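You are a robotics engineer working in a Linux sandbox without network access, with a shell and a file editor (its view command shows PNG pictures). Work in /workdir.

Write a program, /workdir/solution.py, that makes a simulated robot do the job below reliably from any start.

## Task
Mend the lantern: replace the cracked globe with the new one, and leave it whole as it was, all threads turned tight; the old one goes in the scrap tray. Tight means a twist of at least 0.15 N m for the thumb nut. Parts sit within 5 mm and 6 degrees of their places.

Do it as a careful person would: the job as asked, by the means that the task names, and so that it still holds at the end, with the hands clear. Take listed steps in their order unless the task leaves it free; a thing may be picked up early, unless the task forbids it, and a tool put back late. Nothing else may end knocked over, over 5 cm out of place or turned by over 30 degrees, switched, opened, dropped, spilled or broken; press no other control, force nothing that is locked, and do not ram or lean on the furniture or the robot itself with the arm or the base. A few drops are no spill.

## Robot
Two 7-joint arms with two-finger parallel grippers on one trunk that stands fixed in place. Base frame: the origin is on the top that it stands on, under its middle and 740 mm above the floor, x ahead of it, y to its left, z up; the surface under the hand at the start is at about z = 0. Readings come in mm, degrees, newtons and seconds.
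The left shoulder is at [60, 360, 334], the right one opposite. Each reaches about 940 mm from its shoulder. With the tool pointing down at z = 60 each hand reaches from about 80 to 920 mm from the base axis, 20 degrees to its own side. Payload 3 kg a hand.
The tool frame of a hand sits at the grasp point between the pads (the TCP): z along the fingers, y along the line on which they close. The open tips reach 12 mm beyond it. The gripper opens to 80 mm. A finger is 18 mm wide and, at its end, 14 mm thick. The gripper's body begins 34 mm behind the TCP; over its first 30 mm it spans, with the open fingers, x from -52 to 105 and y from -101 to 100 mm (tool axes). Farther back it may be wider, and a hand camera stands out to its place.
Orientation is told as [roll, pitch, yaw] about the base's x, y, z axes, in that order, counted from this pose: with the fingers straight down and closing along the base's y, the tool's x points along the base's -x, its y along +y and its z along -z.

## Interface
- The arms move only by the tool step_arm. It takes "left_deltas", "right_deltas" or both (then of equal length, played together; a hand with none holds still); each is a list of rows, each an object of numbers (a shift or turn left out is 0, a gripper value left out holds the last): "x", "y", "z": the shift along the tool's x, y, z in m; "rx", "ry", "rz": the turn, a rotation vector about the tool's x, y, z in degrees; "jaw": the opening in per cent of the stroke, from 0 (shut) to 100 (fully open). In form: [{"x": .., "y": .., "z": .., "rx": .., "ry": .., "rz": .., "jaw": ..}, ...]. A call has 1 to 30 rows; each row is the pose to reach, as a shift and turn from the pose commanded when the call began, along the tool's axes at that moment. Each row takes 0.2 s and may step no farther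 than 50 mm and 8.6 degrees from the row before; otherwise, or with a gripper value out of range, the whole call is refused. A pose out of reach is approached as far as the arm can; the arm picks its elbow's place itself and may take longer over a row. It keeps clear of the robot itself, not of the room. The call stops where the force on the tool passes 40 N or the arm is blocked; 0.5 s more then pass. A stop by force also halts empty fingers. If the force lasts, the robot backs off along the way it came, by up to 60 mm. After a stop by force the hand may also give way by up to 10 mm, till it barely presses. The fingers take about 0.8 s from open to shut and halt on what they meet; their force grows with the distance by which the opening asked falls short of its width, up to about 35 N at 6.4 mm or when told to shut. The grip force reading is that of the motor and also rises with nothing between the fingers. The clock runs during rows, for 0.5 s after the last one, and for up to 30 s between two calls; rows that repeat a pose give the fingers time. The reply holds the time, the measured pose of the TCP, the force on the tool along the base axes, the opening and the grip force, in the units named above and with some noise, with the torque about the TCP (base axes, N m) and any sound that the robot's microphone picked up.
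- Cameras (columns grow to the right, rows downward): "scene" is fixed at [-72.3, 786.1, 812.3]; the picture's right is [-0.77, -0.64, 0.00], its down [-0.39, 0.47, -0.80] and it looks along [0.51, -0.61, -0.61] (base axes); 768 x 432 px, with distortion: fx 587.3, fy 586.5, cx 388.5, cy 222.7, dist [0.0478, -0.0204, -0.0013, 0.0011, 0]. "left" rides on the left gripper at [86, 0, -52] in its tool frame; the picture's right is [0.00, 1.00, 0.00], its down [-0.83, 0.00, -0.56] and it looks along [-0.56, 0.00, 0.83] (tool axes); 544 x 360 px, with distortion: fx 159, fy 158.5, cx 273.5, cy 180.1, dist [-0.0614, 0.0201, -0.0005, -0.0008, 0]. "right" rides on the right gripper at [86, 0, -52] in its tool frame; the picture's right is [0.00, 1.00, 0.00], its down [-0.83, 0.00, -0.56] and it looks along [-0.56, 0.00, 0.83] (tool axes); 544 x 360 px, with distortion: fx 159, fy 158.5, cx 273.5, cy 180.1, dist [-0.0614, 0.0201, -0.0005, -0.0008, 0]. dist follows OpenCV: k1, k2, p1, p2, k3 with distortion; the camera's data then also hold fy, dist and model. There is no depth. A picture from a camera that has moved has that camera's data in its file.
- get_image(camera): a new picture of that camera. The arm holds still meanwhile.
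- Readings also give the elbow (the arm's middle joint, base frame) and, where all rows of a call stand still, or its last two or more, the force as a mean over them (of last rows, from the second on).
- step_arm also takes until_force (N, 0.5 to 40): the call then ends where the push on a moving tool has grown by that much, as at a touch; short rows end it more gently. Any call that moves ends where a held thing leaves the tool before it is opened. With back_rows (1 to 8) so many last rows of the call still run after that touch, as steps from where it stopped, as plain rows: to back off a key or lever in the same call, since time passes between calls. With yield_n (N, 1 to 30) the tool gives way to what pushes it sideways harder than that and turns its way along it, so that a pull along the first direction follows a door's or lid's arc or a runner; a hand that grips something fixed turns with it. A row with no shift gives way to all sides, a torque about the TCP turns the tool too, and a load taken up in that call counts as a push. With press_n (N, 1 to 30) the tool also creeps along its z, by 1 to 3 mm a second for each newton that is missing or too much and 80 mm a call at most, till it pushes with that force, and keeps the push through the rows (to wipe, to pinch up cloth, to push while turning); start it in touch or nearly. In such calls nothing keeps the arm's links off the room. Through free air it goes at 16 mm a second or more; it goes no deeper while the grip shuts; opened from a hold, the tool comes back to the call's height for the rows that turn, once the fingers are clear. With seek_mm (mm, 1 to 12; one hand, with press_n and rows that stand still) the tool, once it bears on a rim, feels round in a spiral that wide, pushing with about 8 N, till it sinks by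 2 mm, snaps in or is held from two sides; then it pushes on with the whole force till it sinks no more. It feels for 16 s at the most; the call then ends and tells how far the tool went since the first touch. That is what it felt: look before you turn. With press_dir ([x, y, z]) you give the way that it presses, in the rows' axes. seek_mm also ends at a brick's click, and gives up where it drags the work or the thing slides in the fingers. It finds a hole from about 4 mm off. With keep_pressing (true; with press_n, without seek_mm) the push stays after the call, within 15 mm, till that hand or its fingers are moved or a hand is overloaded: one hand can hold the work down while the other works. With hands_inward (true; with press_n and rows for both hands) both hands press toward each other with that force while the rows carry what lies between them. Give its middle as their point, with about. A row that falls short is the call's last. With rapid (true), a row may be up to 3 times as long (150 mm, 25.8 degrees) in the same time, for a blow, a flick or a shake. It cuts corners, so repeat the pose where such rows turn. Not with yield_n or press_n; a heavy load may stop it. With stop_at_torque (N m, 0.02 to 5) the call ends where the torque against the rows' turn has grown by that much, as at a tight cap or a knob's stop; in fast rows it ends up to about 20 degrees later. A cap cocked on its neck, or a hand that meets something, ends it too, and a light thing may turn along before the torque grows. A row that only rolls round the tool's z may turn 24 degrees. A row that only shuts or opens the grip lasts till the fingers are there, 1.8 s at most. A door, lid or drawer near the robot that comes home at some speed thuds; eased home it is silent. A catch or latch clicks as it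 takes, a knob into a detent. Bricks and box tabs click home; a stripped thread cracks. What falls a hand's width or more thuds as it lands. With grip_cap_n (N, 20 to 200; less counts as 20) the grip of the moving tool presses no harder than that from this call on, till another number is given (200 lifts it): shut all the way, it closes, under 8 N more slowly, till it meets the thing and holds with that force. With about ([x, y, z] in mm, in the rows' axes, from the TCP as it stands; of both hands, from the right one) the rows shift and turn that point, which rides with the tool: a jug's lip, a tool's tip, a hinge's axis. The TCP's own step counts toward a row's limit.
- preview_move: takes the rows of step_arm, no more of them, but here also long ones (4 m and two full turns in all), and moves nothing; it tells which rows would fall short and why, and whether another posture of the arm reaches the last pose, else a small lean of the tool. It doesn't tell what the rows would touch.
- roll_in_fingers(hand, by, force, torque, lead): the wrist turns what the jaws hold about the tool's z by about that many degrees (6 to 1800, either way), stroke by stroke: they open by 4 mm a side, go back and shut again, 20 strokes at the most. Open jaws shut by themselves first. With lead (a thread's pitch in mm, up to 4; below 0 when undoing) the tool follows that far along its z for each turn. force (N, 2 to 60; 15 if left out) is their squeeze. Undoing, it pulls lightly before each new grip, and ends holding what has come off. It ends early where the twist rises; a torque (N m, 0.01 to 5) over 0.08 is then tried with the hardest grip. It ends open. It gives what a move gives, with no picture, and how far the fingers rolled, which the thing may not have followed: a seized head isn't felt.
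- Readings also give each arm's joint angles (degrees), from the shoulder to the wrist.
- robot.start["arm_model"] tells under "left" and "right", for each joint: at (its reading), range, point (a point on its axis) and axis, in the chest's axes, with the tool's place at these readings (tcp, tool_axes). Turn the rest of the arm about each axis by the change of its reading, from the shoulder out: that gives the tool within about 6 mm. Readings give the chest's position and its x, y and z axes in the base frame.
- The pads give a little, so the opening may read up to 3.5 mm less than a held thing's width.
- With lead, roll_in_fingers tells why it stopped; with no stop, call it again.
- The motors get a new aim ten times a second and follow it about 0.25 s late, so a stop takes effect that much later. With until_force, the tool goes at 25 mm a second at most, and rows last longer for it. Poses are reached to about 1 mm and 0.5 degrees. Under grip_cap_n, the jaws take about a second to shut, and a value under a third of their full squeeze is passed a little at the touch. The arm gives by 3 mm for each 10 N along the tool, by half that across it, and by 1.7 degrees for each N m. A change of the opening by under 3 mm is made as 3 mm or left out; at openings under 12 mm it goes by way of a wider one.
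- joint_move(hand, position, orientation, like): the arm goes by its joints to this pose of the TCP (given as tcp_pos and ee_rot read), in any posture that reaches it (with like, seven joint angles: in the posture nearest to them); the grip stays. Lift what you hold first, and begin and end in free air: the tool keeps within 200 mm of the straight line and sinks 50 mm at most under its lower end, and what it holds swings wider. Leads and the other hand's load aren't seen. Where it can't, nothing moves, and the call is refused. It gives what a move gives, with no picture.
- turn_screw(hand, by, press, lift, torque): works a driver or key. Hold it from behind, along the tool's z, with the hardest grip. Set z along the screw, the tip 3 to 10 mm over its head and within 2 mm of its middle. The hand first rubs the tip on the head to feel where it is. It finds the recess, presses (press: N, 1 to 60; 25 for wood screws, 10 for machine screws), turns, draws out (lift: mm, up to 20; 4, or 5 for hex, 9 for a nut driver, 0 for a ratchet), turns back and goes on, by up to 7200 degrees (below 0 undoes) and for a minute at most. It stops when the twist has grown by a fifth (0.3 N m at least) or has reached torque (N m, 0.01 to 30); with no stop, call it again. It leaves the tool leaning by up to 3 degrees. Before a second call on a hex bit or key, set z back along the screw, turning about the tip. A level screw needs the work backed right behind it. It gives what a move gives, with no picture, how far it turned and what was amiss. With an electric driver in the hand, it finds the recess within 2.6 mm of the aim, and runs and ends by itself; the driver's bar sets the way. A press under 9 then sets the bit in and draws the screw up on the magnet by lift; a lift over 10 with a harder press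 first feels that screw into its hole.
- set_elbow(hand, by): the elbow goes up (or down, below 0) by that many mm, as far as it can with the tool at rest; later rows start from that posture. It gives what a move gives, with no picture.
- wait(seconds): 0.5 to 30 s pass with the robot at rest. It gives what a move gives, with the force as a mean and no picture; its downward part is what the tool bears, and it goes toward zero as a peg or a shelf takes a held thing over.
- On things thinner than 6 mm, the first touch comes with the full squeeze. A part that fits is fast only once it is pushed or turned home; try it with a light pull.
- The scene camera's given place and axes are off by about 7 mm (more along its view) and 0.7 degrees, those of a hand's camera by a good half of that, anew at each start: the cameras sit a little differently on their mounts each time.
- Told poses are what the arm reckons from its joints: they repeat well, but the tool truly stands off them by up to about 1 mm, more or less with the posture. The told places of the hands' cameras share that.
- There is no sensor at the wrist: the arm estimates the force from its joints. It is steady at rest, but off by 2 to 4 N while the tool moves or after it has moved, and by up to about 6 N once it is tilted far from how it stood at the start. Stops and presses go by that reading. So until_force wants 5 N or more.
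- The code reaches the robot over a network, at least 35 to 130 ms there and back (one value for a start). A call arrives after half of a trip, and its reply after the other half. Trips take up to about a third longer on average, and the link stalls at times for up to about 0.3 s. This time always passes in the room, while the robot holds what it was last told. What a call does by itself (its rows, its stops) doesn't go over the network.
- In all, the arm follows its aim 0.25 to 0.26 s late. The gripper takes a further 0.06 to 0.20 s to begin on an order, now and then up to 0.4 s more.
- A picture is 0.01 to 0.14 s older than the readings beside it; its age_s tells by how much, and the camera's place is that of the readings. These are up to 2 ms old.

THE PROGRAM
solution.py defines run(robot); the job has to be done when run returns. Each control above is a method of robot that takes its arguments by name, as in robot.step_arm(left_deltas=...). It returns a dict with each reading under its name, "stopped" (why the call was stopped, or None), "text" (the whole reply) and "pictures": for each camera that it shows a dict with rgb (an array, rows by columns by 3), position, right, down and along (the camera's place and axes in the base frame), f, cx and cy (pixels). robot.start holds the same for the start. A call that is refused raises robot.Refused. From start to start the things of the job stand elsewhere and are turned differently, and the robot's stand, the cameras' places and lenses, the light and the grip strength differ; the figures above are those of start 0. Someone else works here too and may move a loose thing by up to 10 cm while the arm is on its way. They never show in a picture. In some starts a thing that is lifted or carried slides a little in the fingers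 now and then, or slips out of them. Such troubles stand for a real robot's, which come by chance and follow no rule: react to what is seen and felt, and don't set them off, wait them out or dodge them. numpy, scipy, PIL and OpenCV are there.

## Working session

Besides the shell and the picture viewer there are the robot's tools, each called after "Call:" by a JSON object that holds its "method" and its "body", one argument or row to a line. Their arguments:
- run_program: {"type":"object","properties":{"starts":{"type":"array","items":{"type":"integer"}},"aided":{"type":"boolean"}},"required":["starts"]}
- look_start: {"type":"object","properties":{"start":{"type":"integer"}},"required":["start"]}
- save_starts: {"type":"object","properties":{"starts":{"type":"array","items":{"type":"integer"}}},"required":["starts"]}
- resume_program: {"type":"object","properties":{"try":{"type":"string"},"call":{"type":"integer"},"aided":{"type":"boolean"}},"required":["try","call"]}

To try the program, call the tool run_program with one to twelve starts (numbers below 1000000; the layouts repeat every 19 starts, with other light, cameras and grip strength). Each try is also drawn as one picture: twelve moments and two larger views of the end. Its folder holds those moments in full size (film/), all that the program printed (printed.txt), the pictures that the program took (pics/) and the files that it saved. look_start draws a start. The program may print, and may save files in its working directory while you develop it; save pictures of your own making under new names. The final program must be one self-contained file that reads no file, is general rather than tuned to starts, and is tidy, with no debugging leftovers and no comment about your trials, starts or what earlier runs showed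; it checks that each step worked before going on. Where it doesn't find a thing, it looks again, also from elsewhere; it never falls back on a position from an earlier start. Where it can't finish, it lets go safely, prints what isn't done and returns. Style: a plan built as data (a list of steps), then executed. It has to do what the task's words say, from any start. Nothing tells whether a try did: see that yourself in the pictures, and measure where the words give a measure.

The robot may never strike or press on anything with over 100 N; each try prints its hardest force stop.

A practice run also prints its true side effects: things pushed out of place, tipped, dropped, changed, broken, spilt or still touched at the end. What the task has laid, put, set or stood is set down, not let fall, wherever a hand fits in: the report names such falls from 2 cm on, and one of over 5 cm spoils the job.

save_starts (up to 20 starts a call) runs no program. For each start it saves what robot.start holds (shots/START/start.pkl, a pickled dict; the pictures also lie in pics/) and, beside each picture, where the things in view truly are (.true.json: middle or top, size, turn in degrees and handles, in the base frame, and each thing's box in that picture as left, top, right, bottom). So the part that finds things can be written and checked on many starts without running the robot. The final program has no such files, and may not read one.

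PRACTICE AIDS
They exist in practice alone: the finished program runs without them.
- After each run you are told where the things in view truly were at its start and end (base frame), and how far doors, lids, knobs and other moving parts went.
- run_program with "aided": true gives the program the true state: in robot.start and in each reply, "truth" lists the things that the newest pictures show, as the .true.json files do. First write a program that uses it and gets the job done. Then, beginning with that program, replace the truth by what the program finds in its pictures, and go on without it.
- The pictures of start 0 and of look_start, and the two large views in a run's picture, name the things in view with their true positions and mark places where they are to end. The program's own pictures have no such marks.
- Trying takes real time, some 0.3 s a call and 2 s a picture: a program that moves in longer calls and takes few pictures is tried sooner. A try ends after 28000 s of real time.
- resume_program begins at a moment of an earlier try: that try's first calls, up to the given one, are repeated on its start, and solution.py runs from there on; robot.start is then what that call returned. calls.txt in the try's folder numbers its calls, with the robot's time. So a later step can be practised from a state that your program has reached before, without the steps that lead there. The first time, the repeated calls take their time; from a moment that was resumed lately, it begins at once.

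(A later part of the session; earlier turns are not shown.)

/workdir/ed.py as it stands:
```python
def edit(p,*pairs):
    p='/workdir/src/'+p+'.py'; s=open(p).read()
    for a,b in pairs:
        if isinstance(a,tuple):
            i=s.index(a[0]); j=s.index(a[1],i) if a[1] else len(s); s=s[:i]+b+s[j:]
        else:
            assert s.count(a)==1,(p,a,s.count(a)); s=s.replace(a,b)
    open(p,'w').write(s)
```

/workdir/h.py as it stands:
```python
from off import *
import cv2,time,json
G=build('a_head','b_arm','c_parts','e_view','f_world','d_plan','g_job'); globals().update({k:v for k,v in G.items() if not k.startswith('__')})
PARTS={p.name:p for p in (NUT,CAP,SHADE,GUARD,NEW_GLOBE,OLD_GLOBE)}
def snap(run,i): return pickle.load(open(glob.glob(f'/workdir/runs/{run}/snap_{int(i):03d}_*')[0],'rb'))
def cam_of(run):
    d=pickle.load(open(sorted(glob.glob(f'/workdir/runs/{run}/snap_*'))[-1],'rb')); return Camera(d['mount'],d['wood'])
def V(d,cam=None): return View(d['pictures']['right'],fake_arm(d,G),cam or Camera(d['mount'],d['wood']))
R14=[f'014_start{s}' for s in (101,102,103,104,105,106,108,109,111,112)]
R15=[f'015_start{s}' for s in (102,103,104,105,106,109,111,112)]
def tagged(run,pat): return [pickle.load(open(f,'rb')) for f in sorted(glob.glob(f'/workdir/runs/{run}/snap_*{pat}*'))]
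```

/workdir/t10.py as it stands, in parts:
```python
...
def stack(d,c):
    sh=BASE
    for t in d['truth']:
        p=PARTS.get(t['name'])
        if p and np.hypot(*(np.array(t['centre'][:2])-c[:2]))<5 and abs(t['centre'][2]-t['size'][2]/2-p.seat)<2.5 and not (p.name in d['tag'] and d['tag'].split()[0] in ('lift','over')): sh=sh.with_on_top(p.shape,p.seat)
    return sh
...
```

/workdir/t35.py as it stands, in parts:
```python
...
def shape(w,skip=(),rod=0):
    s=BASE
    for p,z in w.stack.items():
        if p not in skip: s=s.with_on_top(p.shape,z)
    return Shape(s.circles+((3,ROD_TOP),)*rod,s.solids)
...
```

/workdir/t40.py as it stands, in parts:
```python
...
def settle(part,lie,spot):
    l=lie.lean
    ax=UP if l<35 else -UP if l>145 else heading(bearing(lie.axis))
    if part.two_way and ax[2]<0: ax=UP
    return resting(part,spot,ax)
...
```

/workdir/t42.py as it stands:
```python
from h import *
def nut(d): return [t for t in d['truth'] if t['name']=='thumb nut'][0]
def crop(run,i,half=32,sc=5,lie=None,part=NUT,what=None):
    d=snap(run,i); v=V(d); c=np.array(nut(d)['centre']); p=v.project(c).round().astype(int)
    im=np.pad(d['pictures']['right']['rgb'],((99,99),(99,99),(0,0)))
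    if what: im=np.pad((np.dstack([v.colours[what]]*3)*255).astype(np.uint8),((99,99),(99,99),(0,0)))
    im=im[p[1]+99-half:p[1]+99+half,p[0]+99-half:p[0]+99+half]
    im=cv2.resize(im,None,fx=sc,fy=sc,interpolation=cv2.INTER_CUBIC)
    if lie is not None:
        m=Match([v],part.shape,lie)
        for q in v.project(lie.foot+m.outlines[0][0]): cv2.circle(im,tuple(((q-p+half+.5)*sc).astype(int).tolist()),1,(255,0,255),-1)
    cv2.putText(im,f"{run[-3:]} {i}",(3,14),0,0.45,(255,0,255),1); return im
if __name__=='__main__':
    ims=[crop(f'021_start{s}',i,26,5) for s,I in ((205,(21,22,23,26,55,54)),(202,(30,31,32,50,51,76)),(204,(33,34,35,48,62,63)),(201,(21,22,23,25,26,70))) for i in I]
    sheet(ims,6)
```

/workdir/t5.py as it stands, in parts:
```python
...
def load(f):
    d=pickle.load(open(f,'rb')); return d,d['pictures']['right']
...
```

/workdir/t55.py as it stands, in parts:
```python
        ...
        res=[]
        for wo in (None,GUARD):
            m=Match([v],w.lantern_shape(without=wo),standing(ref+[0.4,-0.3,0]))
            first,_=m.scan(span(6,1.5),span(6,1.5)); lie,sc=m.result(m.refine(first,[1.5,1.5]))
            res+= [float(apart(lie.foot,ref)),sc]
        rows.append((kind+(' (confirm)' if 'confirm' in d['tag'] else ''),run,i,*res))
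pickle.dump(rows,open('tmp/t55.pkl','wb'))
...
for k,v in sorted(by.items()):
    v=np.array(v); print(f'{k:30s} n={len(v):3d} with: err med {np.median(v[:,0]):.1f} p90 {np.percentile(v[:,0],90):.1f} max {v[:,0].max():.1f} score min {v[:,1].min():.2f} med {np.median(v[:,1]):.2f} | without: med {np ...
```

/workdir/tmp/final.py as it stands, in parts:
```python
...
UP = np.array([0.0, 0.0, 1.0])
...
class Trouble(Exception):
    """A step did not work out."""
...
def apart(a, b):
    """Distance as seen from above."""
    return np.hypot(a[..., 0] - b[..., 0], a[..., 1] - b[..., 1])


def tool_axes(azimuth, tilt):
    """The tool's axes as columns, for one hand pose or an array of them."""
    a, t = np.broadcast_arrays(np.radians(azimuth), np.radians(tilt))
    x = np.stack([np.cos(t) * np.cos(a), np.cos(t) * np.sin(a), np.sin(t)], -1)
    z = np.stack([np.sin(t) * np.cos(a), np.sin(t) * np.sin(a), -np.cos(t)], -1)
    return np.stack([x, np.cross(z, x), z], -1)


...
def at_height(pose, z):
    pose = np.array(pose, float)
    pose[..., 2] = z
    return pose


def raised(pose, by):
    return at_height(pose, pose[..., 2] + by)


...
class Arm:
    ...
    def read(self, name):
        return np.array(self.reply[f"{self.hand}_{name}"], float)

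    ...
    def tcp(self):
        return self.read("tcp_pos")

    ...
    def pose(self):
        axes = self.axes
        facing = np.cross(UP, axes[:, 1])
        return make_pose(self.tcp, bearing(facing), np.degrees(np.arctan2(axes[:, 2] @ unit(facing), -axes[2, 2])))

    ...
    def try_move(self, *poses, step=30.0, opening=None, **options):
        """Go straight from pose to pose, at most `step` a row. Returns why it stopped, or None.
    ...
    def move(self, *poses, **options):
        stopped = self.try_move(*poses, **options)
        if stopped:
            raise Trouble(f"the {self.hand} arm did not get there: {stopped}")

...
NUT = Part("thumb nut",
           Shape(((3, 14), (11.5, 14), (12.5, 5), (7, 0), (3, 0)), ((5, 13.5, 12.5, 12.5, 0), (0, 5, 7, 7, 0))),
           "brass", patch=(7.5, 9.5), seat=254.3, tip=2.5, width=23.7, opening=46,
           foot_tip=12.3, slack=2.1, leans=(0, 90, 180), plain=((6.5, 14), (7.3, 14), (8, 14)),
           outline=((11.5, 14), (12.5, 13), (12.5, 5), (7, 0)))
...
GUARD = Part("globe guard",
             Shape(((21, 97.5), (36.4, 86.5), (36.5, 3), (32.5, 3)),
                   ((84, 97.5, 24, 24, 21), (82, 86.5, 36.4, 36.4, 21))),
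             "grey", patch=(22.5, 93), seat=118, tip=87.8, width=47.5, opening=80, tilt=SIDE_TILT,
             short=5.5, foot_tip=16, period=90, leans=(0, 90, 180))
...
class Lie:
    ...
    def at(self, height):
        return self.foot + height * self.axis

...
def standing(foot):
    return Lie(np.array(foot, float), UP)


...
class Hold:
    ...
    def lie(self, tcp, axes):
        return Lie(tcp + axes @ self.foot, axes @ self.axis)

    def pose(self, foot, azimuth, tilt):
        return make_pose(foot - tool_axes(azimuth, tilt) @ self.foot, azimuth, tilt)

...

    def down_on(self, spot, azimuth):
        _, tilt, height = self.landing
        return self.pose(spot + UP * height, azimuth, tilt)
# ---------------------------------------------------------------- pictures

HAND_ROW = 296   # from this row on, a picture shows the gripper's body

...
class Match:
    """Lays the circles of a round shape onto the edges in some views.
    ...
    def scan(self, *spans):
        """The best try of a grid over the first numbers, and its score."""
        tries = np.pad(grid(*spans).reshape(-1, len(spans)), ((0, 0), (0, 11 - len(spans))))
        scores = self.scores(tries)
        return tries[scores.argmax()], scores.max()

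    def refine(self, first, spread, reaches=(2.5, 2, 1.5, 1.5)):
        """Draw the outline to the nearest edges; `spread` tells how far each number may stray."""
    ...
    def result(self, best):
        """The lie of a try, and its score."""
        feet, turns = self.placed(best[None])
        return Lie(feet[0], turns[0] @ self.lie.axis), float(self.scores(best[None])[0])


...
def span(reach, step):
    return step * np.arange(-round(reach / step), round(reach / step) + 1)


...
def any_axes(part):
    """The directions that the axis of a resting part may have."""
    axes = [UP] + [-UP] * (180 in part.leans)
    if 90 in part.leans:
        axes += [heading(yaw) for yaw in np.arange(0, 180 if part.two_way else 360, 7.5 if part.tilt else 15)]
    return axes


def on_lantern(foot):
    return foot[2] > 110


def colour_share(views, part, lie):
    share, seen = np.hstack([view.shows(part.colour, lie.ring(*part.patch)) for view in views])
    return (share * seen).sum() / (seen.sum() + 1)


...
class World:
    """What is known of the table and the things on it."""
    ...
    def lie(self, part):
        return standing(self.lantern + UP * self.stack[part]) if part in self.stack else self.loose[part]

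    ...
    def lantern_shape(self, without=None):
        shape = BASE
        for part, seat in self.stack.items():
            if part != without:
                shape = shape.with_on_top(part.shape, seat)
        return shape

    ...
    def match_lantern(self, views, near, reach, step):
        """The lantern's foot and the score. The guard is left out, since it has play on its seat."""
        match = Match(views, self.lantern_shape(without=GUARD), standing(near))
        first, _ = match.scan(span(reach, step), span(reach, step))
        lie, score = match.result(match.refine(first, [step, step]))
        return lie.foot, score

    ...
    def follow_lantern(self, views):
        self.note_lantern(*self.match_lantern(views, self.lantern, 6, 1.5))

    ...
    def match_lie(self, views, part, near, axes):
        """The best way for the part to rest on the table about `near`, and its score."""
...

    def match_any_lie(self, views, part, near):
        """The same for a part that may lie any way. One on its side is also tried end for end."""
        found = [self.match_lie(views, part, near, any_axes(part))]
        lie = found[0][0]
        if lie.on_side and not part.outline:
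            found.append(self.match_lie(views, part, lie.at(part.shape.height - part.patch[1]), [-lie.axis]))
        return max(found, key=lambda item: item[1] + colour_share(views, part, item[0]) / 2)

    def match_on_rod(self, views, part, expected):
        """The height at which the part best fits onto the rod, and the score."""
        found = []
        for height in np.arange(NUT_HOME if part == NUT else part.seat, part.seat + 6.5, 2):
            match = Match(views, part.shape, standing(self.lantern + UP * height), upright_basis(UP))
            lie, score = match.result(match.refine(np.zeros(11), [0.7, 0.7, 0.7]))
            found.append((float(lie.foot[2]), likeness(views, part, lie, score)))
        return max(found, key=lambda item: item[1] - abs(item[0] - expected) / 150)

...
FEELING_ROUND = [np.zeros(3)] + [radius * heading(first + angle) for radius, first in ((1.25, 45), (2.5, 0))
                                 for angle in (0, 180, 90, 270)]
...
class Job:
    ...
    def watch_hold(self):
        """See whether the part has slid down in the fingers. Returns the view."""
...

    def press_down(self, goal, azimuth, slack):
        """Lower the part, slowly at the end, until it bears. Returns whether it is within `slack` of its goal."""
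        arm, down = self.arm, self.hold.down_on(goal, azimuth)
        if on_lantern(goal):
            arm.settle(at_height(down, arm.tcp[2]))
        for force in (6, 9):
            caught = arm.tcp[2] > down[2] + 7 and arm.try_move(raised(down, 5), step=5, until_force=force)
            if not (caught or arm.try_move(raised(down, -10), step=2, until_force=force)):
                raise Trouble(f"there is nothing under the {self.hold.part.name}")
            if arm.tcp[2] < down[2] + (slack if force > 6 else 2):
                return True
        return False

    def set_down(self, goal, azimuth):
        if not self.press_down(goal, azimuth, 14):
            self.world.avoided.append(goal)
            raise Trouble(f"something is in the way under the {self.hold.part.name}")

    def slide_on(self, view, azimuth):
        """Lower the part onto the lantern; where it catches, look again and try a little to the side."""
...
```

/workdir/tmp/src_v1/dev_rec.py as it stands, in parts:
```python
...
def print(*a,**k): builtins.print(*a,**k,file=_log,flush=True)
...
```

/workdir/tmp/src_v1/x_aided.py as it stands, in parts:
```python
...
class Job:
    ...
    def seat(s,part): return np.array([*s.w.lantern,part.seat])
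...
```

```bash
cd /workdir; python3 - <<'E'
from ed import edit
edit('f_world',
 (("    def match_lantern(","    def note_lantern"),'''    def match_lantern(self, views, near, reach, step):
        """The lantern's foot and the score. The fine fit leaves out the guard, which has play on its seat."""
        match = Match(views, self.lantern_shape(), standing(near))
        first, _ = match.scan(span(reach, step), span(reach, step))
        best = match.refine(first, [step, step])
        firm = Match(views, self.lantern_shape(without=GUARD), standing(near))
        return firm.result(firm.refine(best, [1.5, 1.5]))[0].foot, match.result(best)[1]

'''))
edit('g_job',
 (("    def slide_on(","    def lay_down"),'''    def slide_on(self, azimuth):
        """Lower the part onto the lantern; where it catches, look again and try a little to the side."""
        world, part = self.world, self.hold.part
        for offset in FEELING_ROUND:
            if self.press_down(world.lantern + UP * part.seat + offset, azimuth, part.slack):
                return
            self.arm.move(raised(self.arm.pose, 8))
            view = self.watch_hold()
            with suppress(Trouble):
                world.follow_lantern([view])
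        raise Trouble(f"the {part.name} does not go on")

'''),
 ("self.slide_on(view, azimuth)","self.slide_on(azimuth)"))
E
python3 - <<'E'
s=open('/workdir/t55.py').read()
s=s.replace("""        for wo in (None,GUARD):
            m=Match([v],w.lantern_shape(without=wo),standing(ref+[0.4,-0.3,0]))
            first,_=m.scan(span(6,1.5),span(6,1.5)); lie,sc=m.result(m.refine(first,[1.5,1.5]))
            res+= [float(apart(lie.foot,ref)),sc]
""","""        f,sc=w.match_lantern([v],ref+[0.4,-0.3,0],6,1.5); res+=[float(apart(f,ref)),sc]
        w.lantern=ref+0.4*(f-ref) if sc>0.3 else ref
        res+=[abs(x) for x in (lambda r:(r[0]-h,r[1]))(w.match_on_rod([v],stack[-1],h))] if h else [0,1]
""").replace('| without:','| rod height:')
open('/workdir/t56.py','w').write(s)
E
time python3 t56.py
```

```text
014_start112 moved [0.4 2.2]
016_start3 moved [2.1 3.3]
held globe guard               n= 41 with: err med 8.4 p90 8.4 max 8.4 score min 0.00 med 0.00 | rod height: med 0.0 p90 0.0 max 0.0 score min 1.00 med 1.00
held lantern shade             n= 31 with: err med 0.4 p90 0.8 max 1.0 score min 0.45 med 0.49 | rod height: med 0.0 p90 0.0 max 0.0 score min 1.00 med 1.00
held new globe                 n= 28 with: err med 8.4 p90 8.4 max 8.4 score min 0.00 med 0.00 | rod height: med 0.0 p90 0.0 max 0.0 score min 1.00 med 1.00
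held thumb nut                 n= 14 with: err med 0.5 p90 0.7 max 0.8 score min 0.56 med 0.61 | rod height: med 0.0 p90 0.0 max 0.0 score min 1.00 med 1.00
held vent cap                  n= 29 with: err med 0.6 p90 0.8 max 0.9 score min 0.33 med 0.60 | rod height: med 0.0 p90 0.0 max 0.0 score min 1.00 med 1.00
on globe guard                 n= 75 with: err med 0.4 p90 0.8 max 1.1 score min 0.42 med 0.52 | rod height: med 0.0 p90 0.1 max 0.7 score min 0.43 med 0.59
on globe guard (confirm)       n=  9 with: err med 0.6 p90 1.1 max 1.4 score min 0.51 med 0.56 | rod height: med 0.1 p90 0.2 max 0.7 score min 0.41 med 0.60
on lantern shade               n= 73 with: err med 0.3 p90 0.5 max 0.7 score min 0.47 med 0.65 | rod height: med 0.0 p90 0.0 max 0.1 score min 0.32 med 0.69
on lantern shade (confirm)     n=  7 with: err med 0.5 p90 0.7 max 0.7 score min 0.63 med 0.67 | rod height: med 0.0 p90 0.1 max 0.1 score min 0.58 med 0.69
on new globe                   n= 44 with: err med 0.4 p90 0.8 max 1.2 score min 0.43 med 0.52 | rod height: med 0.0 p90 0.1 max 0.1 score min 0.40 med 0.46
on new globe (confirm)         n= 12 with: err med 0.8 p90 1.0 max 1.4 score min 0.53 med 0.56 | rod height: med 0.0 p90 0.1 max 0.1 score min 0.46 med 0.51
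on thumb nut                   n= 95 with: err med 0.3 p90 0.6 max 1.0 score min 0.60 med 0.66 | rod height: med 0.0 p90 0.1 max 4.0 score min 0.46 med 0.57
on thumb nut (confirm)         n=  6 with: err med 0.3 p90 0.4 max 0.4 score min 0.65 med 0.67 | rod height: med 0.1 p90 0.1 max 0.1 score min 0.57 med 0.60
on vent cap                    n= 65 with: err med 0.2 p90 0.5 max 0.7 score min 0.57 med 0.62 | rod height: med 0.0 p90 0.1 max 0.1 score min 0.45 med 0.52
on vent cap (confirm)          n=  7 with: err med 0.4 p90 0.7 max 0.7 score min 0.58 med 0.63 | rod height: med 0.0 p90 0.1 max 0.2 score min 0.48 med 0.52
real	0m44.714s
user	0m42.248s
sys	0m0.863s
```

```bash
cd /workdir; python3 - <<'E'
import pickle
for r in pickle.load(open('tmp/t55.pkl','rb')):
    if r[0].startswith('on') and (r[5]>1 or r[6]<0.42): print(r)
E
sed -n '/TUMBLE new globe/,$p' runs/023_start205/log.txt | cut -c1-200 | head -70
```

```text
('on new globe', '014_start102', 49, 0.2565839192072587, 0.45477927772678817, 0.026117565250999064, np.float32(0.41861376))
('on thumb nut', '014_start106', 129, 0.7540939765829343, 0.6804603666234872, 1.6385510430376655, np.float64(0.6427195605805257))
('on thumb nut', '014_start108', 126, 0.7817505696557814, 0.5988140115809584, 3.958067777939277, np.float64(0.6226104262454065))
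('on thumb nut', '014_start111', 154, 0.9617528693317496, 0.6465091171042003, 1.7969565340759743, np.float64(0.5901482944983054))
('on thumb nut', '014_start111', 165, 0.9616732712972624, 0.6287289449567206, 1.6346470195772724, np.float64(0.5913292480529524))
('on thumb nut', '014_start111', 188, 0.8160221249469967, 0.6267577073399824, 1.7486973237784298, np.float64(0.5898538071725121))
('on lantern shade', '016_start0', 103, 0.2469741376583724, 0.47952776643134554, 0.02399584074882455, np.float32(0.3519592))
('on lantern shade', '016_start0', 104, 0.22114599289757417, 0.4846047964625228, 0.02102833078268418, np.float32(0.3475629))
('on lantern shade', '016_start0', 112, 0.15737459180706923, 0.5040603076346741, 0.058708568949327855, np.float32(0.3663851))
('on lantern shade', '016_start0', 113, 0.25661496248847976, 0.4709378578261841, 0.026729730650657757, np.float32(0.3389563))
('on lantern shade', '016_start0', 124, 0.35404570727301776, 0.5076414641135016, 0.004816648962105319, np.float32(0.37178323))
('on lantern shade', '016_start0', 125, 0.13164211779995202, 0.4866669442129347, 0.00968639721614295, np.float32(0.37203))
('on lantern shade', '016_start0', 136, 0.2052706927606962, 0.4951356370442703, 0.014141880981668464, np.float32(0.33796898))
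('on lantern shade', '016_start0', 137, 0.08815746947930007, 0.4764828453963737, 0.031573107273857204, np.float32(0.32188642))
('on lantern shade', '016_start0', 148, 0.3604863317728361, 0.48450044264324915, 0.02029928678837223, np.float32(0.40261823))
('on lantern shade', '016_start0', 149, 0.395754965472875, 0.5255855734320092, 0.019588311614342047, np.float32(0.3883105))
('on new globe', '016_start1', 69, 0.5686771094539342, 0.42669908904287257, 0.07356242773029464, np.float32(0.4014612))
('on globe guard (confirm)', '016_start1', 111, 1.4040788856909698, 0.5115773272476742, 0.6766388932019396, np.float32(0.4112856))
('on new globe', '016_start7', 98, 0.2742461036315217, 0.44391107047607814, 0.01388664454782429, np.float32(0.40753934))
('on new globe', '023_start211', 74, 0.3295148467445014, 0.45397915585438126, 0.04812234782740177, np.float32(0.41220477))
TUMBLE new globe
   [144] reach [359.    4.4  73.1 180.   65. ] room 0.68 q [ 30.  26.   1.  80.  36. 129.  39.]
   [149|42] lie new globe near [359.    4.4] c=[359.2   4.3  41. ] lean 0 az 0 score 0.46 true c=[358.0, 4.0, 41.0] tilt 0 yaw 37.0
   [151|43] lie new globe near [359.2   4.3] c=[359.4   4.4  41. ] lean 0 az 0 score 0.48 true c=[358.0, 4.0, 41.0] tilt 0 yaw 37.0
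   [157] carry to [415.  20.   0.] room 0.61 az 180->180 tilt 65->-22 level 65
   [159|44] hold off [0.3 1.  2. ] tilt 87
   [161] down [415.  20.   0.] True high 0.9 F [-1.1 -0.3  0. ]
   [171|47] lie new globe near [415.  20.] c=[410.2  18.   29.2] lean 90 az -1 score 0.33 true c=[375.0, 18.0, 29.0] tilt 90 yaw 89.0
   [171|47] lie new globe near [410.2  18. ] c=[410.3  17.9  29.2] lean 90 az 179 score 0.33 true c=[375.0, 18.0, 29.0] tilt 90 yaw 89.0
fit the new globe
   [174] reach [380.3  18.4  29.2 179.1 -10. ] room 1.00 q [ 49. -16.   4. 128.  -8.  63.  57.]
   [178|50] lie new globe near [410.3  17.9] c=[409.7  18.1  29.2] lean 90 az 179 score 0.39 true c=[375.0, 18.0, 29.0] tilt 90 yaw 89.0
   [180|51] lie new globe near [409.7  18.1] c=[410.   18.2  29.2] lean 90 az 179 score 0.36 true c=[375.0, 18.0, 29.0] tilt 90 yaw 89.0
   [186] carry to [415.  20.   0.] room 1.00 az 179->149 tilt -10->79 level 80
   [188|52] hold off [ -0.3   0.3 -34.4] tilt 1
  trouble: there is nothing under the new globe
   [190] carry to [405.  50.   0.] room 1.00 az 149->149 tilt 79->79 level 80
   [192|53] hold off [  0.4  -0.1 -34.7] tilt 1
  trouble: there is nothing under the new globe
   [194] carry to [405.  50.   0.] room 1.00 az 149->149 tilt 79->79 level 80
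   [196|54] hold off [  0.3  -0.1 -33.9] tilt 1
  trouble: there is nothing under the new globe
   [198] carry to [405.  50.   0.] room 1.00 az 149->149 tilt 79->79 level 80
   [200|55] hold off [  0.8  -0.  -34.7] tilt 1
  trouble: there is nothing under the new globe
   [202] carry to [405.  50.   0.] room 1.00 az 149->149 tilt 79->79 level 80
   [204|56] hold off [  0.6  -0.6 -34.5] tilt 1
  trouble: there is nothing under the new globe
GAVE UP
   [206] carry to [405.  50.   0.] room 1.00 az 149->149 tilt 79->79 level 80
   [208|57] hold off [ -0.2  -0.6 -34.5] tilt 1
clock 537.7 cpu 65
```

```bash
cd /workdir; python3 - <<'E'
from ed import edit
edit('c_parts',
 (("    def down_on(",None),'''    def down_on(self, spot, azimuth):
        """The hand's pose that stands the part on the spot, or lays it down with its coloured ring over it."""
        _, tilt, height = self.landing
        ring = self.part.patch[1] * tool_axes(azimuth, tilt) @ self.axis * [1, 1, 0]
        return self.pose(spot + UP * height - (0 if self.lands_upright else ring), azimuth, tilt)
'''))
edit('f_world',
 (("    def match_any_lie(","    def match_on_rod"),'''    def match_any_lie(self, views, part, near):
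        """The same for a part that may lie any way. One on its side is tried again from each of its ends."""
        found = [self.match_lie(views, part, near, any_axes(part))]
        lie = found[0][0]
        if lie.on_side and not part.outline:
            found += [self.match_lie(views, part, lie.at(height), [way * lie.axis])
                      for height, way in ((0, -1), (part.shape.height, 1))]
        return max(found, key=lambda item: item[1] + colour_share(views, part, item[0]) / 2)

'''))
edit('g_job',
 (("    def press_down(","    def set_down"),'''    def press_down(self, goal, azimuth, slack):
        """Lower the part, slowly at the end, until it bears. Returns whether it is within `slack` of its goal."""
        arm, down = self.arm, self.hold.down_on(goal, azimuth)
        deepest = raised(down, -10 if on_lantern(goal) else -45)
        if on_lantern(goal):
            arm.settle(at_height(down, arm.tcp[2]))
        for force in (6, 9):
            caught = arm.tcp[2] > down[2] + 7 and arm.try_move(raised(down, 5), step=5, until_force=force)
            if not (caught or arm.try_move(deepest, step=2, until_force=force)):
                raise Trouble(f"there is nothing under the {self.hold.part.name}")
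            if arm.tcp[2] < down[2] + (slack if force > 6 else 2):
                return True
        return False

'''))
E
cat t48.py; cat t44.py; cat t21.py; cat t40.py
```

```text
from t42 import *
w=World(); w.tray=np.array([-999.,0,0]); w.tray_yaw=0; n=int(sys.argv[1]); part=PARTS[sys.argv[2]]; rows={}
for g in pickle.load(open('tmp/groups.pkl','rb')):
    if g['part']!=part.name or len(g['idx'])!=n: continue
    views=[V(snap(g['run'],i)) for i in g['idx']]; t=round(g['tilt']/90)*90 if apart(g['c'],g['near'])<30 else 'none'
    A=any_axes(part)
    if n==1 and t!='none': A=[UP] if t==0 else [-UP] if t==180 else [heading(g['yaw']+90),heading(g['yaw']-90)]
    if n==1:
        lie,sc=w.match_lie(views,part,g['near'],A); rows.setdefault(t,[]).append((sc,apart(lie.at(part.shape.height/2),g['c']),g['run'],g['idx'][0])); continue
    res=[w.match_lie(views,part,g['near'],a) for a in ([UP],[-UP],[a for a in A if abs(a[2])<.5])]; lie,sc=best_of(res)
    ok=t=='none' and sc<SURE or abs(lie.lean-(t if t!='none' else -99))<5 and sc>SURE
    rows.setdefault(t,[]).append((sc,apart(lie.at(part.shape.height/2),g['c']),g['run'],g['idx'][-1],sc-sorted(r[1] for r in res)[1]))
    if not ok: print('BAD',g['run'],g['idx'],t,[round(r[1],2) for r in res])
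for t,r in rows.items():
    print(t,len(r),'score',np.percentile([x[0] for x in r],[0,10,50,100]),'err',np.percentile([x[1] for x in r],[50,90,100]),'margin',np.percentile([x[-1] for x in r],[0,10,50]) if n==3 else '')
    print('   lowest',[(round(x[0],2),x[2],x[3]) for x in sorted(r)[:3]],'worst',[(round(x[1],1),x[2],x[3]) for x in sorted(r,key=lambda x:-x[1])[:3]])
"""collect groups of views of a part on the table"""
from h import *
import re
out=[]
for r in sorted(glob.glob('runs/01[46]_*')+glob.glob('runs/02[1-9]_*')):
    run=r[5:]; seen={}
    if not os.path.exists(r+'/log.txt'): continue
    for l in open(r+'/log.txt'):
        m=re.match(r'\s*\[\d+\|(\d+)\] lie (.*?) near \[\s*(\S+)\s+(\S+)\s*\] c=.*? lean (\d+) az (\S+) score (\S+) true c=(\[.*?\]) tilt (\d+) yaw (\S+)',l)
        if not m: continue
        i=int(m[1]); f=glob.glob(f'{r}/snap_{i:03d}_*')
        if not f: continue
        three='inspect' in f[0]; c=np.array(eval(m[8])); near=np.array([float(m[3]),float(m[4]),0])
        key=(m[2],three,tuple((c/4).round()),int(m[9])//45,tuple((near/20).round())); seen[key]=seen.get(key,0)+1
        if seen[key]>(1 if three else 2): continue
        out.append(dict(run=run,idx=list(range(i-2*three,i+1)),part=m[2],near=near,c=c,tilt=int(m[9]),yaw=float(m[10]),lean=int(m[5]),az=float(m[6]),score=float(m[7])))
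pickle.dump(out,open('tmp/groups.pkl','wb'))
from collections import Counter
print(Counter((g['part'],len(g['idx']),round(g['tilt']/90)*90 if apart(g['c'],g['near'])<30 else 'absent') for g in out))
from h import *
def world(s):
    T={t['name']:t for c in ('left','right','scene') for t in json.load(open(f'shots/{s}/pics/000_{c}.true.json'))['things']}
    w=World(); w.lantern=np.array([*T['thumb nut']['centre'][:2],0.]); w.tray=np.array([*T['scrap']['top'][:2],0.]); w.tray_yaw=T['scrap']['yaw']
    w.place(NEW_GLOBE,standing([*T['new globe']['centre'][:2],0]))
    t=T.get('leaflet',dict(centre=[650,480,0],yaw=90)); L=turned(CELLS-t['centre'],-t['yaw']); table=~((np.abs(L[...,0])<225)&(np.abs(L[...,1])<110))&(CELLS[...,0]>10)&(CELLS[...,0]<745)&(CELLS[...,1]>-470)
    for c,r in (((0,0,0),95),((50,-350,0),125),((50,350,0),125)): table&=apart(CELLS,np.array(c))>r
    w.free=CELL*ndimage.distance_transform_edt(np.pad(table,1))[1:-1,1:-1]; w.wall=745
    return w,Routes(Chain(pickle.load(open(f'shots/{s}/start.pkl','rb')),'right'),w)
if __name__=='__main__':
  for s in map(int,sys.argv[1:]):
    w,R=world(s); t0=time.time(); turns=dict.fromkeys(w.stack,0.); out=[]
    c=R.circuit(w.lantern,ROUND_THE_LANTERN); c2=max(R.circuit(w.lie(NEW_GLOBE).foot,st+[82,0,0]).room for st in ROUND_A_PART)
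    for part,kind in [(NUT,'p'),(CAP,'p'),(SHADE,'p'),(GUARD,'p'),(OLD_GLOBE,'t'),(NEW_GLOBE,'f'),(GUARD,'f'),(SHADE,'f'),(CAP,'f'),(NUT,'f')]:
        goals=R.parking(part) if kind=='p' else [w.tray+UP*4] if kind=='t' else [w.lantern+UP*part.seat]
        lie=w.lie(part); r=R.fetch(part,lie,goals,-turns[part] if part in turns else None)
        q=R.follow(r.posture[None],r.way[None,:3],part,working=True)[2][0]; w.drop(part)
        c3=R.carry(r.hold,q,r.way[2],goals,-turns[part] if part in turns else None); by=c3.way[4,3]-c3.way[0,3]
        if part in turns: turns[part]+=by
        w.place(part,standing(c3.goal)); out.append(f"{c3.room:.2f}"+(f" t{wrap(turns[part]):.0f}" if kind=='f' and part.period and abs(wrap(turns[part]))>1 else ''))
    print(s,w.lantern[:2].astype(int),f'{c.room:.1f} {c2:.1f}',' | '.join(out),f'{time.time()-t0:.0f}s',flush=True)
from t32 import *
def settle(part,lie,spot):
    l=lie.lean
    ax=UP if l<35 else -UP if l>145 else heading(bearing(lie.axis))
    if part.two_way and ax[2]<0: ax=UP
    return resting(part,spot,ax)
for n in range(int(sys.argv[2])):
    s=rng.integers(19); part=[NUT,NUT,CAP,NUT,GUARD][n%5]; w,R=prepared(s,part)
    while True:
        lie,c=sample(s,part,w,R)
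        if lie.lean>10: break
    out=[f'{s} {part.name[-5:]} lean {lie.lean:.0f} at {c[:2].astype(int)} d {apart(c,w.lantern):.0f} free {w.room_at(c):.0f}']; t0=time.time()
    for k in range(6):
        w.place(part,lie)
        if lie.lean<10: out.append('OK'); break
        r=R.rescue(part,lie)
        if r.room<LEAST_ROOM: out.append('STUCK'); break
        q=R.follow(r.posture[None],r.way[None,:3],part)[2][0]; w.drop(part)
        c3=R.carry(r.hold,q,r.way[2],[r.goal],None); g=r.way[2]; d=c3.way[4]
        true=Hold.of(part,lie,g[:3],tool_axes(*g[3:]))
        lie=settle(part,true.lie(d[:3],tool_axes(*d[3:])),r.goal)
        out.append(f'{r.room:.1f}/{c3.room:.1f} t{g[4]:.0f} l{r.hold.landing[0]:.0f}>{lie.lean:.0f}')
    print(*out,f'{time.time()-t0:.0f}s',sep=' | ',flush=True)
```

```bash
cd /workdir; python3 t44.py; cat > t57.py <<'E'
from h import *
w=World(); w.tray=np.array([-999.,0,0]); w.tray_yaw=0
for g in pickle.load(open('tmp/groups.pkl','rb')):
    part=PARTS[g['part']]
    if g['part'] not in sys.argv[1:] or len(g['idx'])!=3 or g['tilt']<20: continue
    views=[V(snap(g['run'],i)) for i in g['idx']]; t0=time.time()
    lie,sc=w.match_any_lie(views,part,g['near'])
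    print(g['run'],g['idx'][-1],part.name,'true tilt',g['tilt'],f"near off {apart(g['c'],g['near']):.0f} -> lean {lie.lean:.0f} err {apart(lie.at(part.shape.height/2),g['c']):.1f} score {sc:.2f} {time.time()-t0:.0f}s",flush=True)
E
(python3 t21.py 0 1 2 3 4 5 6 7 8 9 10 11 12 13 14 15 16 17 18 > tmp/t21.out &) ; timeout 500 python3 t57.py 'new globe' 'globe guard' 'cracked globe'; cat tmp/t21.out
```

```text
Counter({('thumb nut', 1, 0): 130, ('globe guard', 1, 0): 100, ('vent cap', 1, 0): 90, ('thumb nut', 1, 90): 78, ('globe guard', 3, 'absent'): 76, ('new globe', 1, 0): 64, ('globe guard', 1, 'absent'): 64, ('lantern shade', 1, 0): 52, ('thumb nut', 3, 90): 40, ('new globe', 3, 0): 37, ('thumb nut', 3, 0): 29, ('vent cap', 1, 180): 24, ('cracked globe', 1, 0): 22, ('globe guard', 3, 0): 22, ('new globe', 3, 'absent'): 21, ('thumb nut', 1, 180): 18, ('vent cap', 3, 0): 16, ('lantern shade', 1, 180): 14, ('new globe', 1, 'absent'): 12, ('cracked globe', 3, 'absent'): 11, ('vent cap', 3, 'absent'): 10, ('vent cap', 1, 90): 10, ('new globe', 1, 90): 10, ('lantern shade', 3, 'absent'): 9, ('vent cap', 3, 180): 8, ('thumb nut', 3, 180): 8, ('lantern shade', 3, 0): 6, ('cracked globe', 1, 'absent'): 5, ('thumb nut', 1, 'absent'): 5, ('vent cap', 3, 90): 5, ('new globe', 3, 90): 5, ('globe guard', 3, 90): 4, ('globe guard', 1, 180): 4, ('lantern shade', 1, 'absent'): 4, ('lantern shade', 3, 180): 3, ('globe guard', 3, 180): 3, ('new globe', 1, 180): 2, ('vent cap', 1, 'absent'): 1, ('thumb nut', 3, 'absent'): 1, ('new globe', 3, 180): 1})
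016_start1 52 globe guard true tilt 90 near off 34 -> lean 90 err 1.1 score 0.47 9s
016_start4 204 globe guard true tilt 90 near off 29 -> lean 90 err 3.3 score 0.53 8s
016_start5 106 globe guard true tilt 90 near off 25 -> lean 90 err 4.6 score 0.50 9s
016_start5 109 globe guard true tilt 90 near off 37 -> lean 90 err 5.9 score 0.32 11s
016_start5 112 globe guard true tilt 90 near off 168 -> lean 90 err 216.6 score 0.26 7s
016_start5 120 globe guard true tilt 90 near off 46 -> lean 90 err 5.0 score 0.38 9s
016_start5 131 globe guard true tilt 90 near off 26 -> lean 90 err 4.1 score 0.49 9s
016_start5 143 globe guard true tilt 90 near off 34 -> lean 90 err 1.5 score 0.37 11s
016_start6 103 globe guard true tilt 180 near off 30 -> lean 180 err 3.9 score 0.64 9s
016_start6 111 globe guard true tilt 91 near off 48 -> lean 90 err 2.2 score 0.54 12s
016_start6 122 globe guard true tilt 91 near off 41 -> lean 90 err 2.5 score 0.50 6s
016_start8 107 globe guard true tilt 90 near off 33 -> lean 90 err 2.7 score 0.48 7s
016_start9 141 globe guard true tilt 180 near off 21 -> lean 180 err 1.3 score 0.71 7s
016_start9 149 globe guard true tilt 90 near off 49 -> lean 90 err 1.4 score 0.57 7s
016_start9 160 globe guard true tilt 90 near off 35 -> lean 90 err 1.6 score 0.57 8s
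022_start205 93 globe guard true tilt 91 near off 48 -> lean 90 err 2.6 score 0.54 7s
022_start205 105 globe guard true tilt 91 near off 34 -> lean 90 err 3.6 score 0.51 7s
022_start207 90 globe guard true tilt 90 near off 48 -> lean 90 err 3.2 score 0.54 7s
022_start207 100 globe guard true tilt 90 near off 32 -> lean 90 err 3.7 score 0.49 7s
023_start200 59 new globe true tilt 90 near off 41 -> lean 90 err 0.6 score 0.52 5s
023_start200 59 new globe true tilt 90 near off 34 -> lean 90 err 0.6 score 0.52 5s
023_start200 71 new globe true tilt 90 near off 5 -> lean 90 err 0.7 score 0.49 6s
023_start203 47 new globe true tilt 90 near off 41 -> lean 0 err 14.3 score 0.32 5s
023_start203 58 new globe true tilt 90 near off 11 -> lean 90 err 0.8 score 0.51 6s
023_start203 78 globe guard true tilt 91 near off 50 -> lean 90 err 3.0 score 0.54 8s
023_start203 78 globe guard true tilt 91 near off 34 -> lean 90 err 3.1 score 0.55 10s
023_start205 47 new globe true tilt 90 near off 40 -> lean 90 err 1.4 score 0.47 7s
023_start206 47 new globe true tilt 90 near off 42 -> lean 90 err 0.4 score 0.50 7s
023_start206 47 new globe true tilt 90 near off 34 -> lean 90 err 0.5 score 0.50 6s
023_start206 76 globe guard true tilt 90 near off 52 -> lean 90 err 3.0 score 0.57 8s
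023_start206 76 globe guard true tilt 90 near off 34 -> lean 90 err 3.0 score 0.59 7s
023_start206 83 globe guard true tilt 138 near off 32 -> lean 90 err 14.1 score 0.28 8s
023_start206 83 globe guard true tilt 138 near off 58 -> lean 90 err 18.7 score 0.21 9s
023_start206 91 globe guard true tilt 138 near off 24 -> lean 90 err 5.5 score 0.34 11s
023_start206 91 globe guard true tilt 138 near off 49 -> lean 90 err 15.2 score 0.29 9s
023_start206 94 globe guard true tilt 138 near off 39 -> lean 180 err 23.6 score 0.34 6s
023_start206 100 globe guard true tilt 138 near off 76 -> lean 90 err 147.9 score 0.36 9s
023_start206 100 globe guard true tilt 138 near off 173 -> lean 90 err 213.0 score 0.24 10s
023_start206 103 globe guard true tilt 138 near off 482 -> lean 90 err 467.5 score 0.21 9s
023_start206 103 globe guard true tilt 138 near off 438 -> lean 0 err 469.3 score 0.15 6s
023_start206 106 globe guard true tilt 138 near off 431 -> lean 90 err 470.2 score 0.24 6s
023_start206 106 globe guard true tilt 138 near off 454 -> lean 90 err 481.0 score 0.28 6s
023_start206 117 globe guard true tilt 137 near off 39 -> lean 90 err 12.3 score 0.32 7s
023_start206 117 globe guard true tilt 137 near off 55 -> lean 90 err 9.9 score 0.31 7s
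023_start206 120 globe guard true tilt 137 near off 127 -> lean 90 err 136.7 score 0.38 7s
023_start206 120 globe guard true tilt 137 near off 171 -> lean 90 err 211.7 score 0.16 8s
023_start206 126 globe guard true tilt 137 near off 473 -> lean 90 err 461.9 score 0.20 8s
023_start206 126 globe guard true tilt 137 near off 434 -> lean 0 err 463.1 score 0.14 7s
023_start206 129 globe guard true tilt 137 near off 426 -> lean 90 err 476.7 score 0.27 7s
023_start206 129 globe guard true tilt 137 near off 450 -> lean 90 err 474.8 score 0.24 7s
023_start206 132 globe guard true tilt 137 near off 36 -> lean 180 err 24.9 score 0.34 6s
023_start206 143 globe guard true tilt 137 near off 41 -> lean 90 err 8.9 score 0.29 6s
023_start206 143 globe guard true tilt 137 near off 52 -> lean 90 err 9.3 score 0.29 7s
023_start206 152 globe guard true tilt 137 near off 363 -> lean 90 err 449.8 score 0.31 6s
023_start206 152 globe guard true tilt 137 near off 472 -> lean 90 err 507.3 score 0.54 7s
023_start206 155 globe guard true tilt 137 near off 121 -> lean 90 err 130.8 score 0.36 7s
023_start206 166 globe guard true tilt 137 near off 34 -> lean 90 err 8.3 score 0.34 6s
023_start206 169 globe guard true tilt 137 near off 32 -> lean 180 err 26.5 score 0.31 7s
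023_start206 181 globe guard true tilt 137 near off 87 -> lean 90 err 124.8 score 0.38 7s
023_start206 181 globe guard true tilt 137 near off 162 -> lean 90 err 208.1 score 0.16 7s
023_start206 195 globe guard true tilt 137 near off 432 -> lean 90 err 470.2 score 0.19 6s
023_start206 204 globe guard true tilt 137 near off 122 -> lean 90 err 141.4 score 0.38 8s
023_start208 47 new globe true tilt 90 near off 42 -> lean 90 err 1.0 score 0.54 6s
023_start208 59 new globe true tilt 90 near off 8 -> lean 90 err 0.9 score 0.50 6s
023_start208 59 new globe true tilt 90 near off 1 -> lean 90 err 0.9 score 0.50 5s
023_start208 67 new globe true tilt 180 near off 1 -> lean 0 err 1.3 score 0.57 5s
0 [409 201] 1.0 1.0 0.99 | 1.00 | 1.00 | 1.00 | 1.00 | 0.84 | 1.00 | 1.00 | 1.00 | 1.00 29s
1 [367 207] 1.0 1.0 1.00 | 1.00 | 1.00 | 1.00 | 1.00 | 1.00 | 1.00 | 1.00 | 1.00 | 1.00 29s
2 [295 213] 1.0 1.0 1.00 | 1.00 | 1.00 | 1.00 | 0.78 | 1.00 | 1.00 | 1.00 | 1.00 | 1.00 29s
3 [372 127] 1.0 1.0 1.00 | 0.27 | 0.34 | 0.99 | 1.00 | 1.00 | 1.00 | 0.57 | 1.00 | 1.00 25s
4 [410  89] 1.0 1.0 1.00 | 0.56 | 0.98 | 1.00 | 0.89 | 1.00 | 1.00 | 0.98 | 0.90 | 1.00 26s
5 [373 105] 1.0 1.0 0.80 | 1.00 | 0.51 | 1.00 | 1.00 | 1.00 | 1.00 | 0.79 | 1.00 | 1.00 26s
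6 [381 106] 1.0 1.0 1.00 | 1.00 | 1.00 | 1.00 | 1.00 | 1.00 | 1.00 | 1.00 | 1.00 | 1.00 27s
7 [339 178] 1.0 1.0 1.00 | 1.00 | 1.00 | 1.00 | 1.00 | 1.00 | 1.00 | 1.00 | 1.00 | 1.00 26s
8 [390 220] 1.0 1.0 1.00 | 1.00 | 1.00 | 1.00 | 1.00 | 1.00 | 1.00 | 1.00 | 1.00 | 1.00 29s
9 [291 123] 1.0 1.0 1.00 | 0.85 | 1.00 | 1.00 | 0.51 | 1.00 | 1.00 | 1.00 | 1.00 | 1.00 27s
10 [315 210] 1.0 1.0 1.00 | 1.00 | 0.62 | 1.00 | 1.00 | 1.00 | 1.00 | 1.00 | 1.00 | 1.00 26s
11 [492 179] 1.0 1.0 1.00 | 1.00 | 1.00 | 1.00 | 0.82 | 1.00 | 1.00 | 1.00 | 1.00 | 1.00 27s
12 [220 215] 1.0 1.0 1.00 | 1.00 | 1.00 | 1.00 | 0.59 | 1.00 | 1.00 | 1.00 | 1.00 | 1.00 25s
13 [460 137] 1.0 1.0 1.00 | 1.00 | 0.98 | 1.00 | 1.00 | 1.00 | 1.00 | 1.00 | 1.00 | 1.00 27s
14 [286 169] 1.0 1.0 1.00 | 0.72 | 1.00 | 1.00 | 0.35 | 1.00 | 1.00 | 1.00 | 0.80 | 1.00 23s
15 [231 177] 1.0 1.0 1.00 | 1.00 | 1.00 | 1.00 | 0.95 | 1.00 | 1.00 | 1.00 | 1.00 | 1.00 22s
16 [493  17] 1.0 1.0 1.00 | 0.91 | 1.00 | 0.88 | 1.00 | 1.00 | 1.00 | 1.00 | 1.00 | 1.00 24s
17 [206 127] 1.0 1.0 1.00 | 0.92 | 0.89 | 1.00 | 1.00 | 0.99 | 1.00 | 0.89 | 1.00 | 1.00 25s
```

```bash
cd /workdir; python3 - <<'E'
from ed import edit
edit('f_world',
 (("def any_axes(","def on_lantern"),'''def any_axes(part):
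    """The directions that the axis of a resting part may have."""
    yaws = np.arange(0, 180 if part.two_way else 360, 7.5 if part.tilt else 15)
    return [-tool_axes(yaw + 180, lean)[:, 2] for lean in part.leans for yaw in (yaws if lean % 180 else [0])]


'''),
 ("[way * lie.axis])","[lie.axis * [way, way, 1]])"))
edit('c_parts',("period=90, leans=(0, 90, 180))","period=90, leans=(0, 90, 138, 180))"))
E
python3 - <<'E'
from h import *
print(np.array(any_axes(NUT))[[0,1,2,-1]], np.array(any_axes(GUARD))[[0,1,49,50,-1]])
E
cat t32.py | head -40
timeout 560 python3 t57.py 'globe guard' | grep -v "near off [1-9][0-9][0-9]"
```

```text
[[ 0.   -0.    1.  ]
 [ 1.   -0.    0.  ]
 [ 0.97  0.26  0.  ]
 [ 0.   -0.   -1.  ]] [[ 0.   -0.    1.  ]
 [ 1.   -0.    0.  ]
 [ 0.67 -0.   -0.74]
 [ 0.66  0.09 -0.74]
 [ 0.   -0.   -1.  ]]
from t21 import *
rng=np.random.default_rng(int(sys.argv[1])); RP=list(G['OWN_POSTS'])
def prepared(s,part):
    w,R=world(s)
    for p in (NUT,CAP,SHADE,GUARD):
        if p is part: break
        w.place(p,standing(R.parking(p)[0]))
    w.drop(part); return w,R
def sample(s,part,w,R):
    park=R.parking(part)[0]
    for _ in range(1000):
        ax=[UP,-UP if 180 in part.leans else UP,heading(rng.uniform(0,360))][rng.choice(3,p=[.35,.25,.4])]
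        lie0=resting(part,np.zeros(3),ax); mid=lie0.at(part.shape.height/2)*[1,1,0]
        pts=np.vstack([lie0.ring(r,h) for r,h in part.shape.circles])-mid
        u=max(0,rng.uniform(-.5,1)); c=w.lantern+(park-w.lantern)*u+heading(rng.uniform(0,360))*rng.uniform(0,230 if abs(ax[2])<.5 else 170)
        P=pts+c
        if w.room_at(P).min()>0 and all(apart(P,np.array(p)).min()>p[2] and apart(c,np.array(p))>p[2]+10 for p in w.posts() if p[4]<pts[:,2].max() and p[3]>0): break
    return Lie(lie0.foot-mid+c+UP*w.surface(c)[2],ax),c
if __name__=='__main__':
  for n in range(int(sys.argv[2])):
    G['OWN_POSTS'][:]=RP
    s=rng.integers(19); part=[NUT,CAP,GUARD][n%3]; w,R=prepared(s,part)
    lie,c=sample(s,part,w,R); w.place(part,lie); t0=time.time(); out=[]
    L=Routes(Chain(pickle.load(open(f'shots/{s}/start.pkl','rb')),'left'),w); park=R.parking(part); L.parking=lambda p:park
    for X in (R,L):
        look=max(X.circuit(c,st+[part.shape.height,0,0]).room for st in ROUND_A_PART)
        r=X.rescue(part,lie); out.append(f'look {look:.1f} room {r.room:.2f}')
        if look>0.3 and r.room>0.1: break
        G['OWN_POSTS'][:]=[(x,-y,a,b) for x,y,a,b in RP]
    print(s,part.name[-5:],f'lean {lie.lean:.0f}',c[:2].astype(int),'rel',(c-w.lantern)[:2].astype(int),f'd {apart(c,w.lantern):.0f} free {w.room_at(c):.0f}',' | '.join(out),f'{time.time()-t0:.0f}s',flush=True)
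016_start1 52 globe guard true tilt 90 near off 34 -> lean 90 err 1.1 score 0.47 15s
016_start4 204 globe guard true tilt 90 near off 29 -> lean 90 err 3.3 score 0.53 13s
016_start5 106 globe guard true tilt 90 near off 25 -> lean 90 err 4.6 score 0.50 14s
016_start5 109 globe guard true tilt 90 near off 37 -> lean 90 err 5.9 score 0.32 13s
016_start5 120 globe guard true tilt 90 near off 46 -> lean 90 err 5.0 score 0.38 12s
016_start5 131 globe guard true tilt 90 near off 26 -> lean 90 err 4.1 score 0.49 13s
016_start5 143 globe guard true tilt 90 near off 34 -> lean 90 err 1.5 score 0.37 15s
016_start6 103 globe guard true tilt 180 near off 30 -> lean 180 err 3.8 score 0.64 13s
016_start6 111 globe guard true tilt 91 near off 48 -> lean 90 err 2.2 score 0.54 14s
016_start6 122 globe guard true tilt 91 near off 41 -> lean 90 err 2.5 score 0.50 14s
016_start8 107 globe guard true tilt 90 near off 33 -> lean 90 err 2.7 score 0.48 15s
016_start9 141 globe guard true tilt 180 near off 21 -> lean 180 err 1.3 score 0.71 13s
016_start9 149 globe guard true tilt 90 near off 49 -> lean 90 err 1.4 score 0.57 13s
016_start9 160 globe guard true tilt 90 near off 35 -> lean 90 err 1.6 score 0.57 12s
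022_start205 93 globe guard true tilt 91 near off 48 -> lean 90 err 2.6 score 0.54 13s
022_start205 105 globe guard true tilt 91 near off 34 -> lean 90 err 3.6 score 0.51 15s
022_start207 90 globe guard true tilt 90 near off 48 -> lean 90 err 3.2 score 0.54 14s
022_start207 100 globe guard true tilt 90 near off 32 -> lean 90 err 3.7 score 0.49 14s
023_start203 78 globe guard true tilt 91 near off 50 -> lean 90 err 3.0 score 0.54 15s
023_start203 78 globe guard true tilt 91 near off 34 -> lean 90 err 3.1 score 0.55 15s
023_start206 76 globe guard true tilt 90 near off 52 -> lean 90 err 3.0 score 0.57 19s
023_start206 76 globe guard true tilt 90 near off 34 -> lean 90 err 3.0 score 0.59 18s
023_start206 83 globe guard true tilt 138 near off 32 -> lean 90 err 14.1 score 0.28 17s
023_start206 83 globe guard true tilt 138 near off 58 -> lean 138 err 18.7 score 0.25 18s
023_start206 91 globe guard true tilt 138 near off 24 -> lean 138 err 2.5 score 0.63 15s
023_start206 91 globe guard true tilt 138 near off 49 -> lean 90 err 9.7 score 0.33 18s
023_start206 94 globe guard true tilt 138 near off 39 -> lean 180 err 23.6 score 0.34 17s
023_start206 100 globe guard true tilt 138 near off 76 -> lean 90 err 147.9 score 0.36 21s
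023_start206 117 globe guard true tilt 137 near off 39 -> lean 138 err 3.0 score 0.58 13s
023_start206 117 globe guard true tilt 137 near off 55 -> lean 90 err 9.9 score 0.31 17s
```

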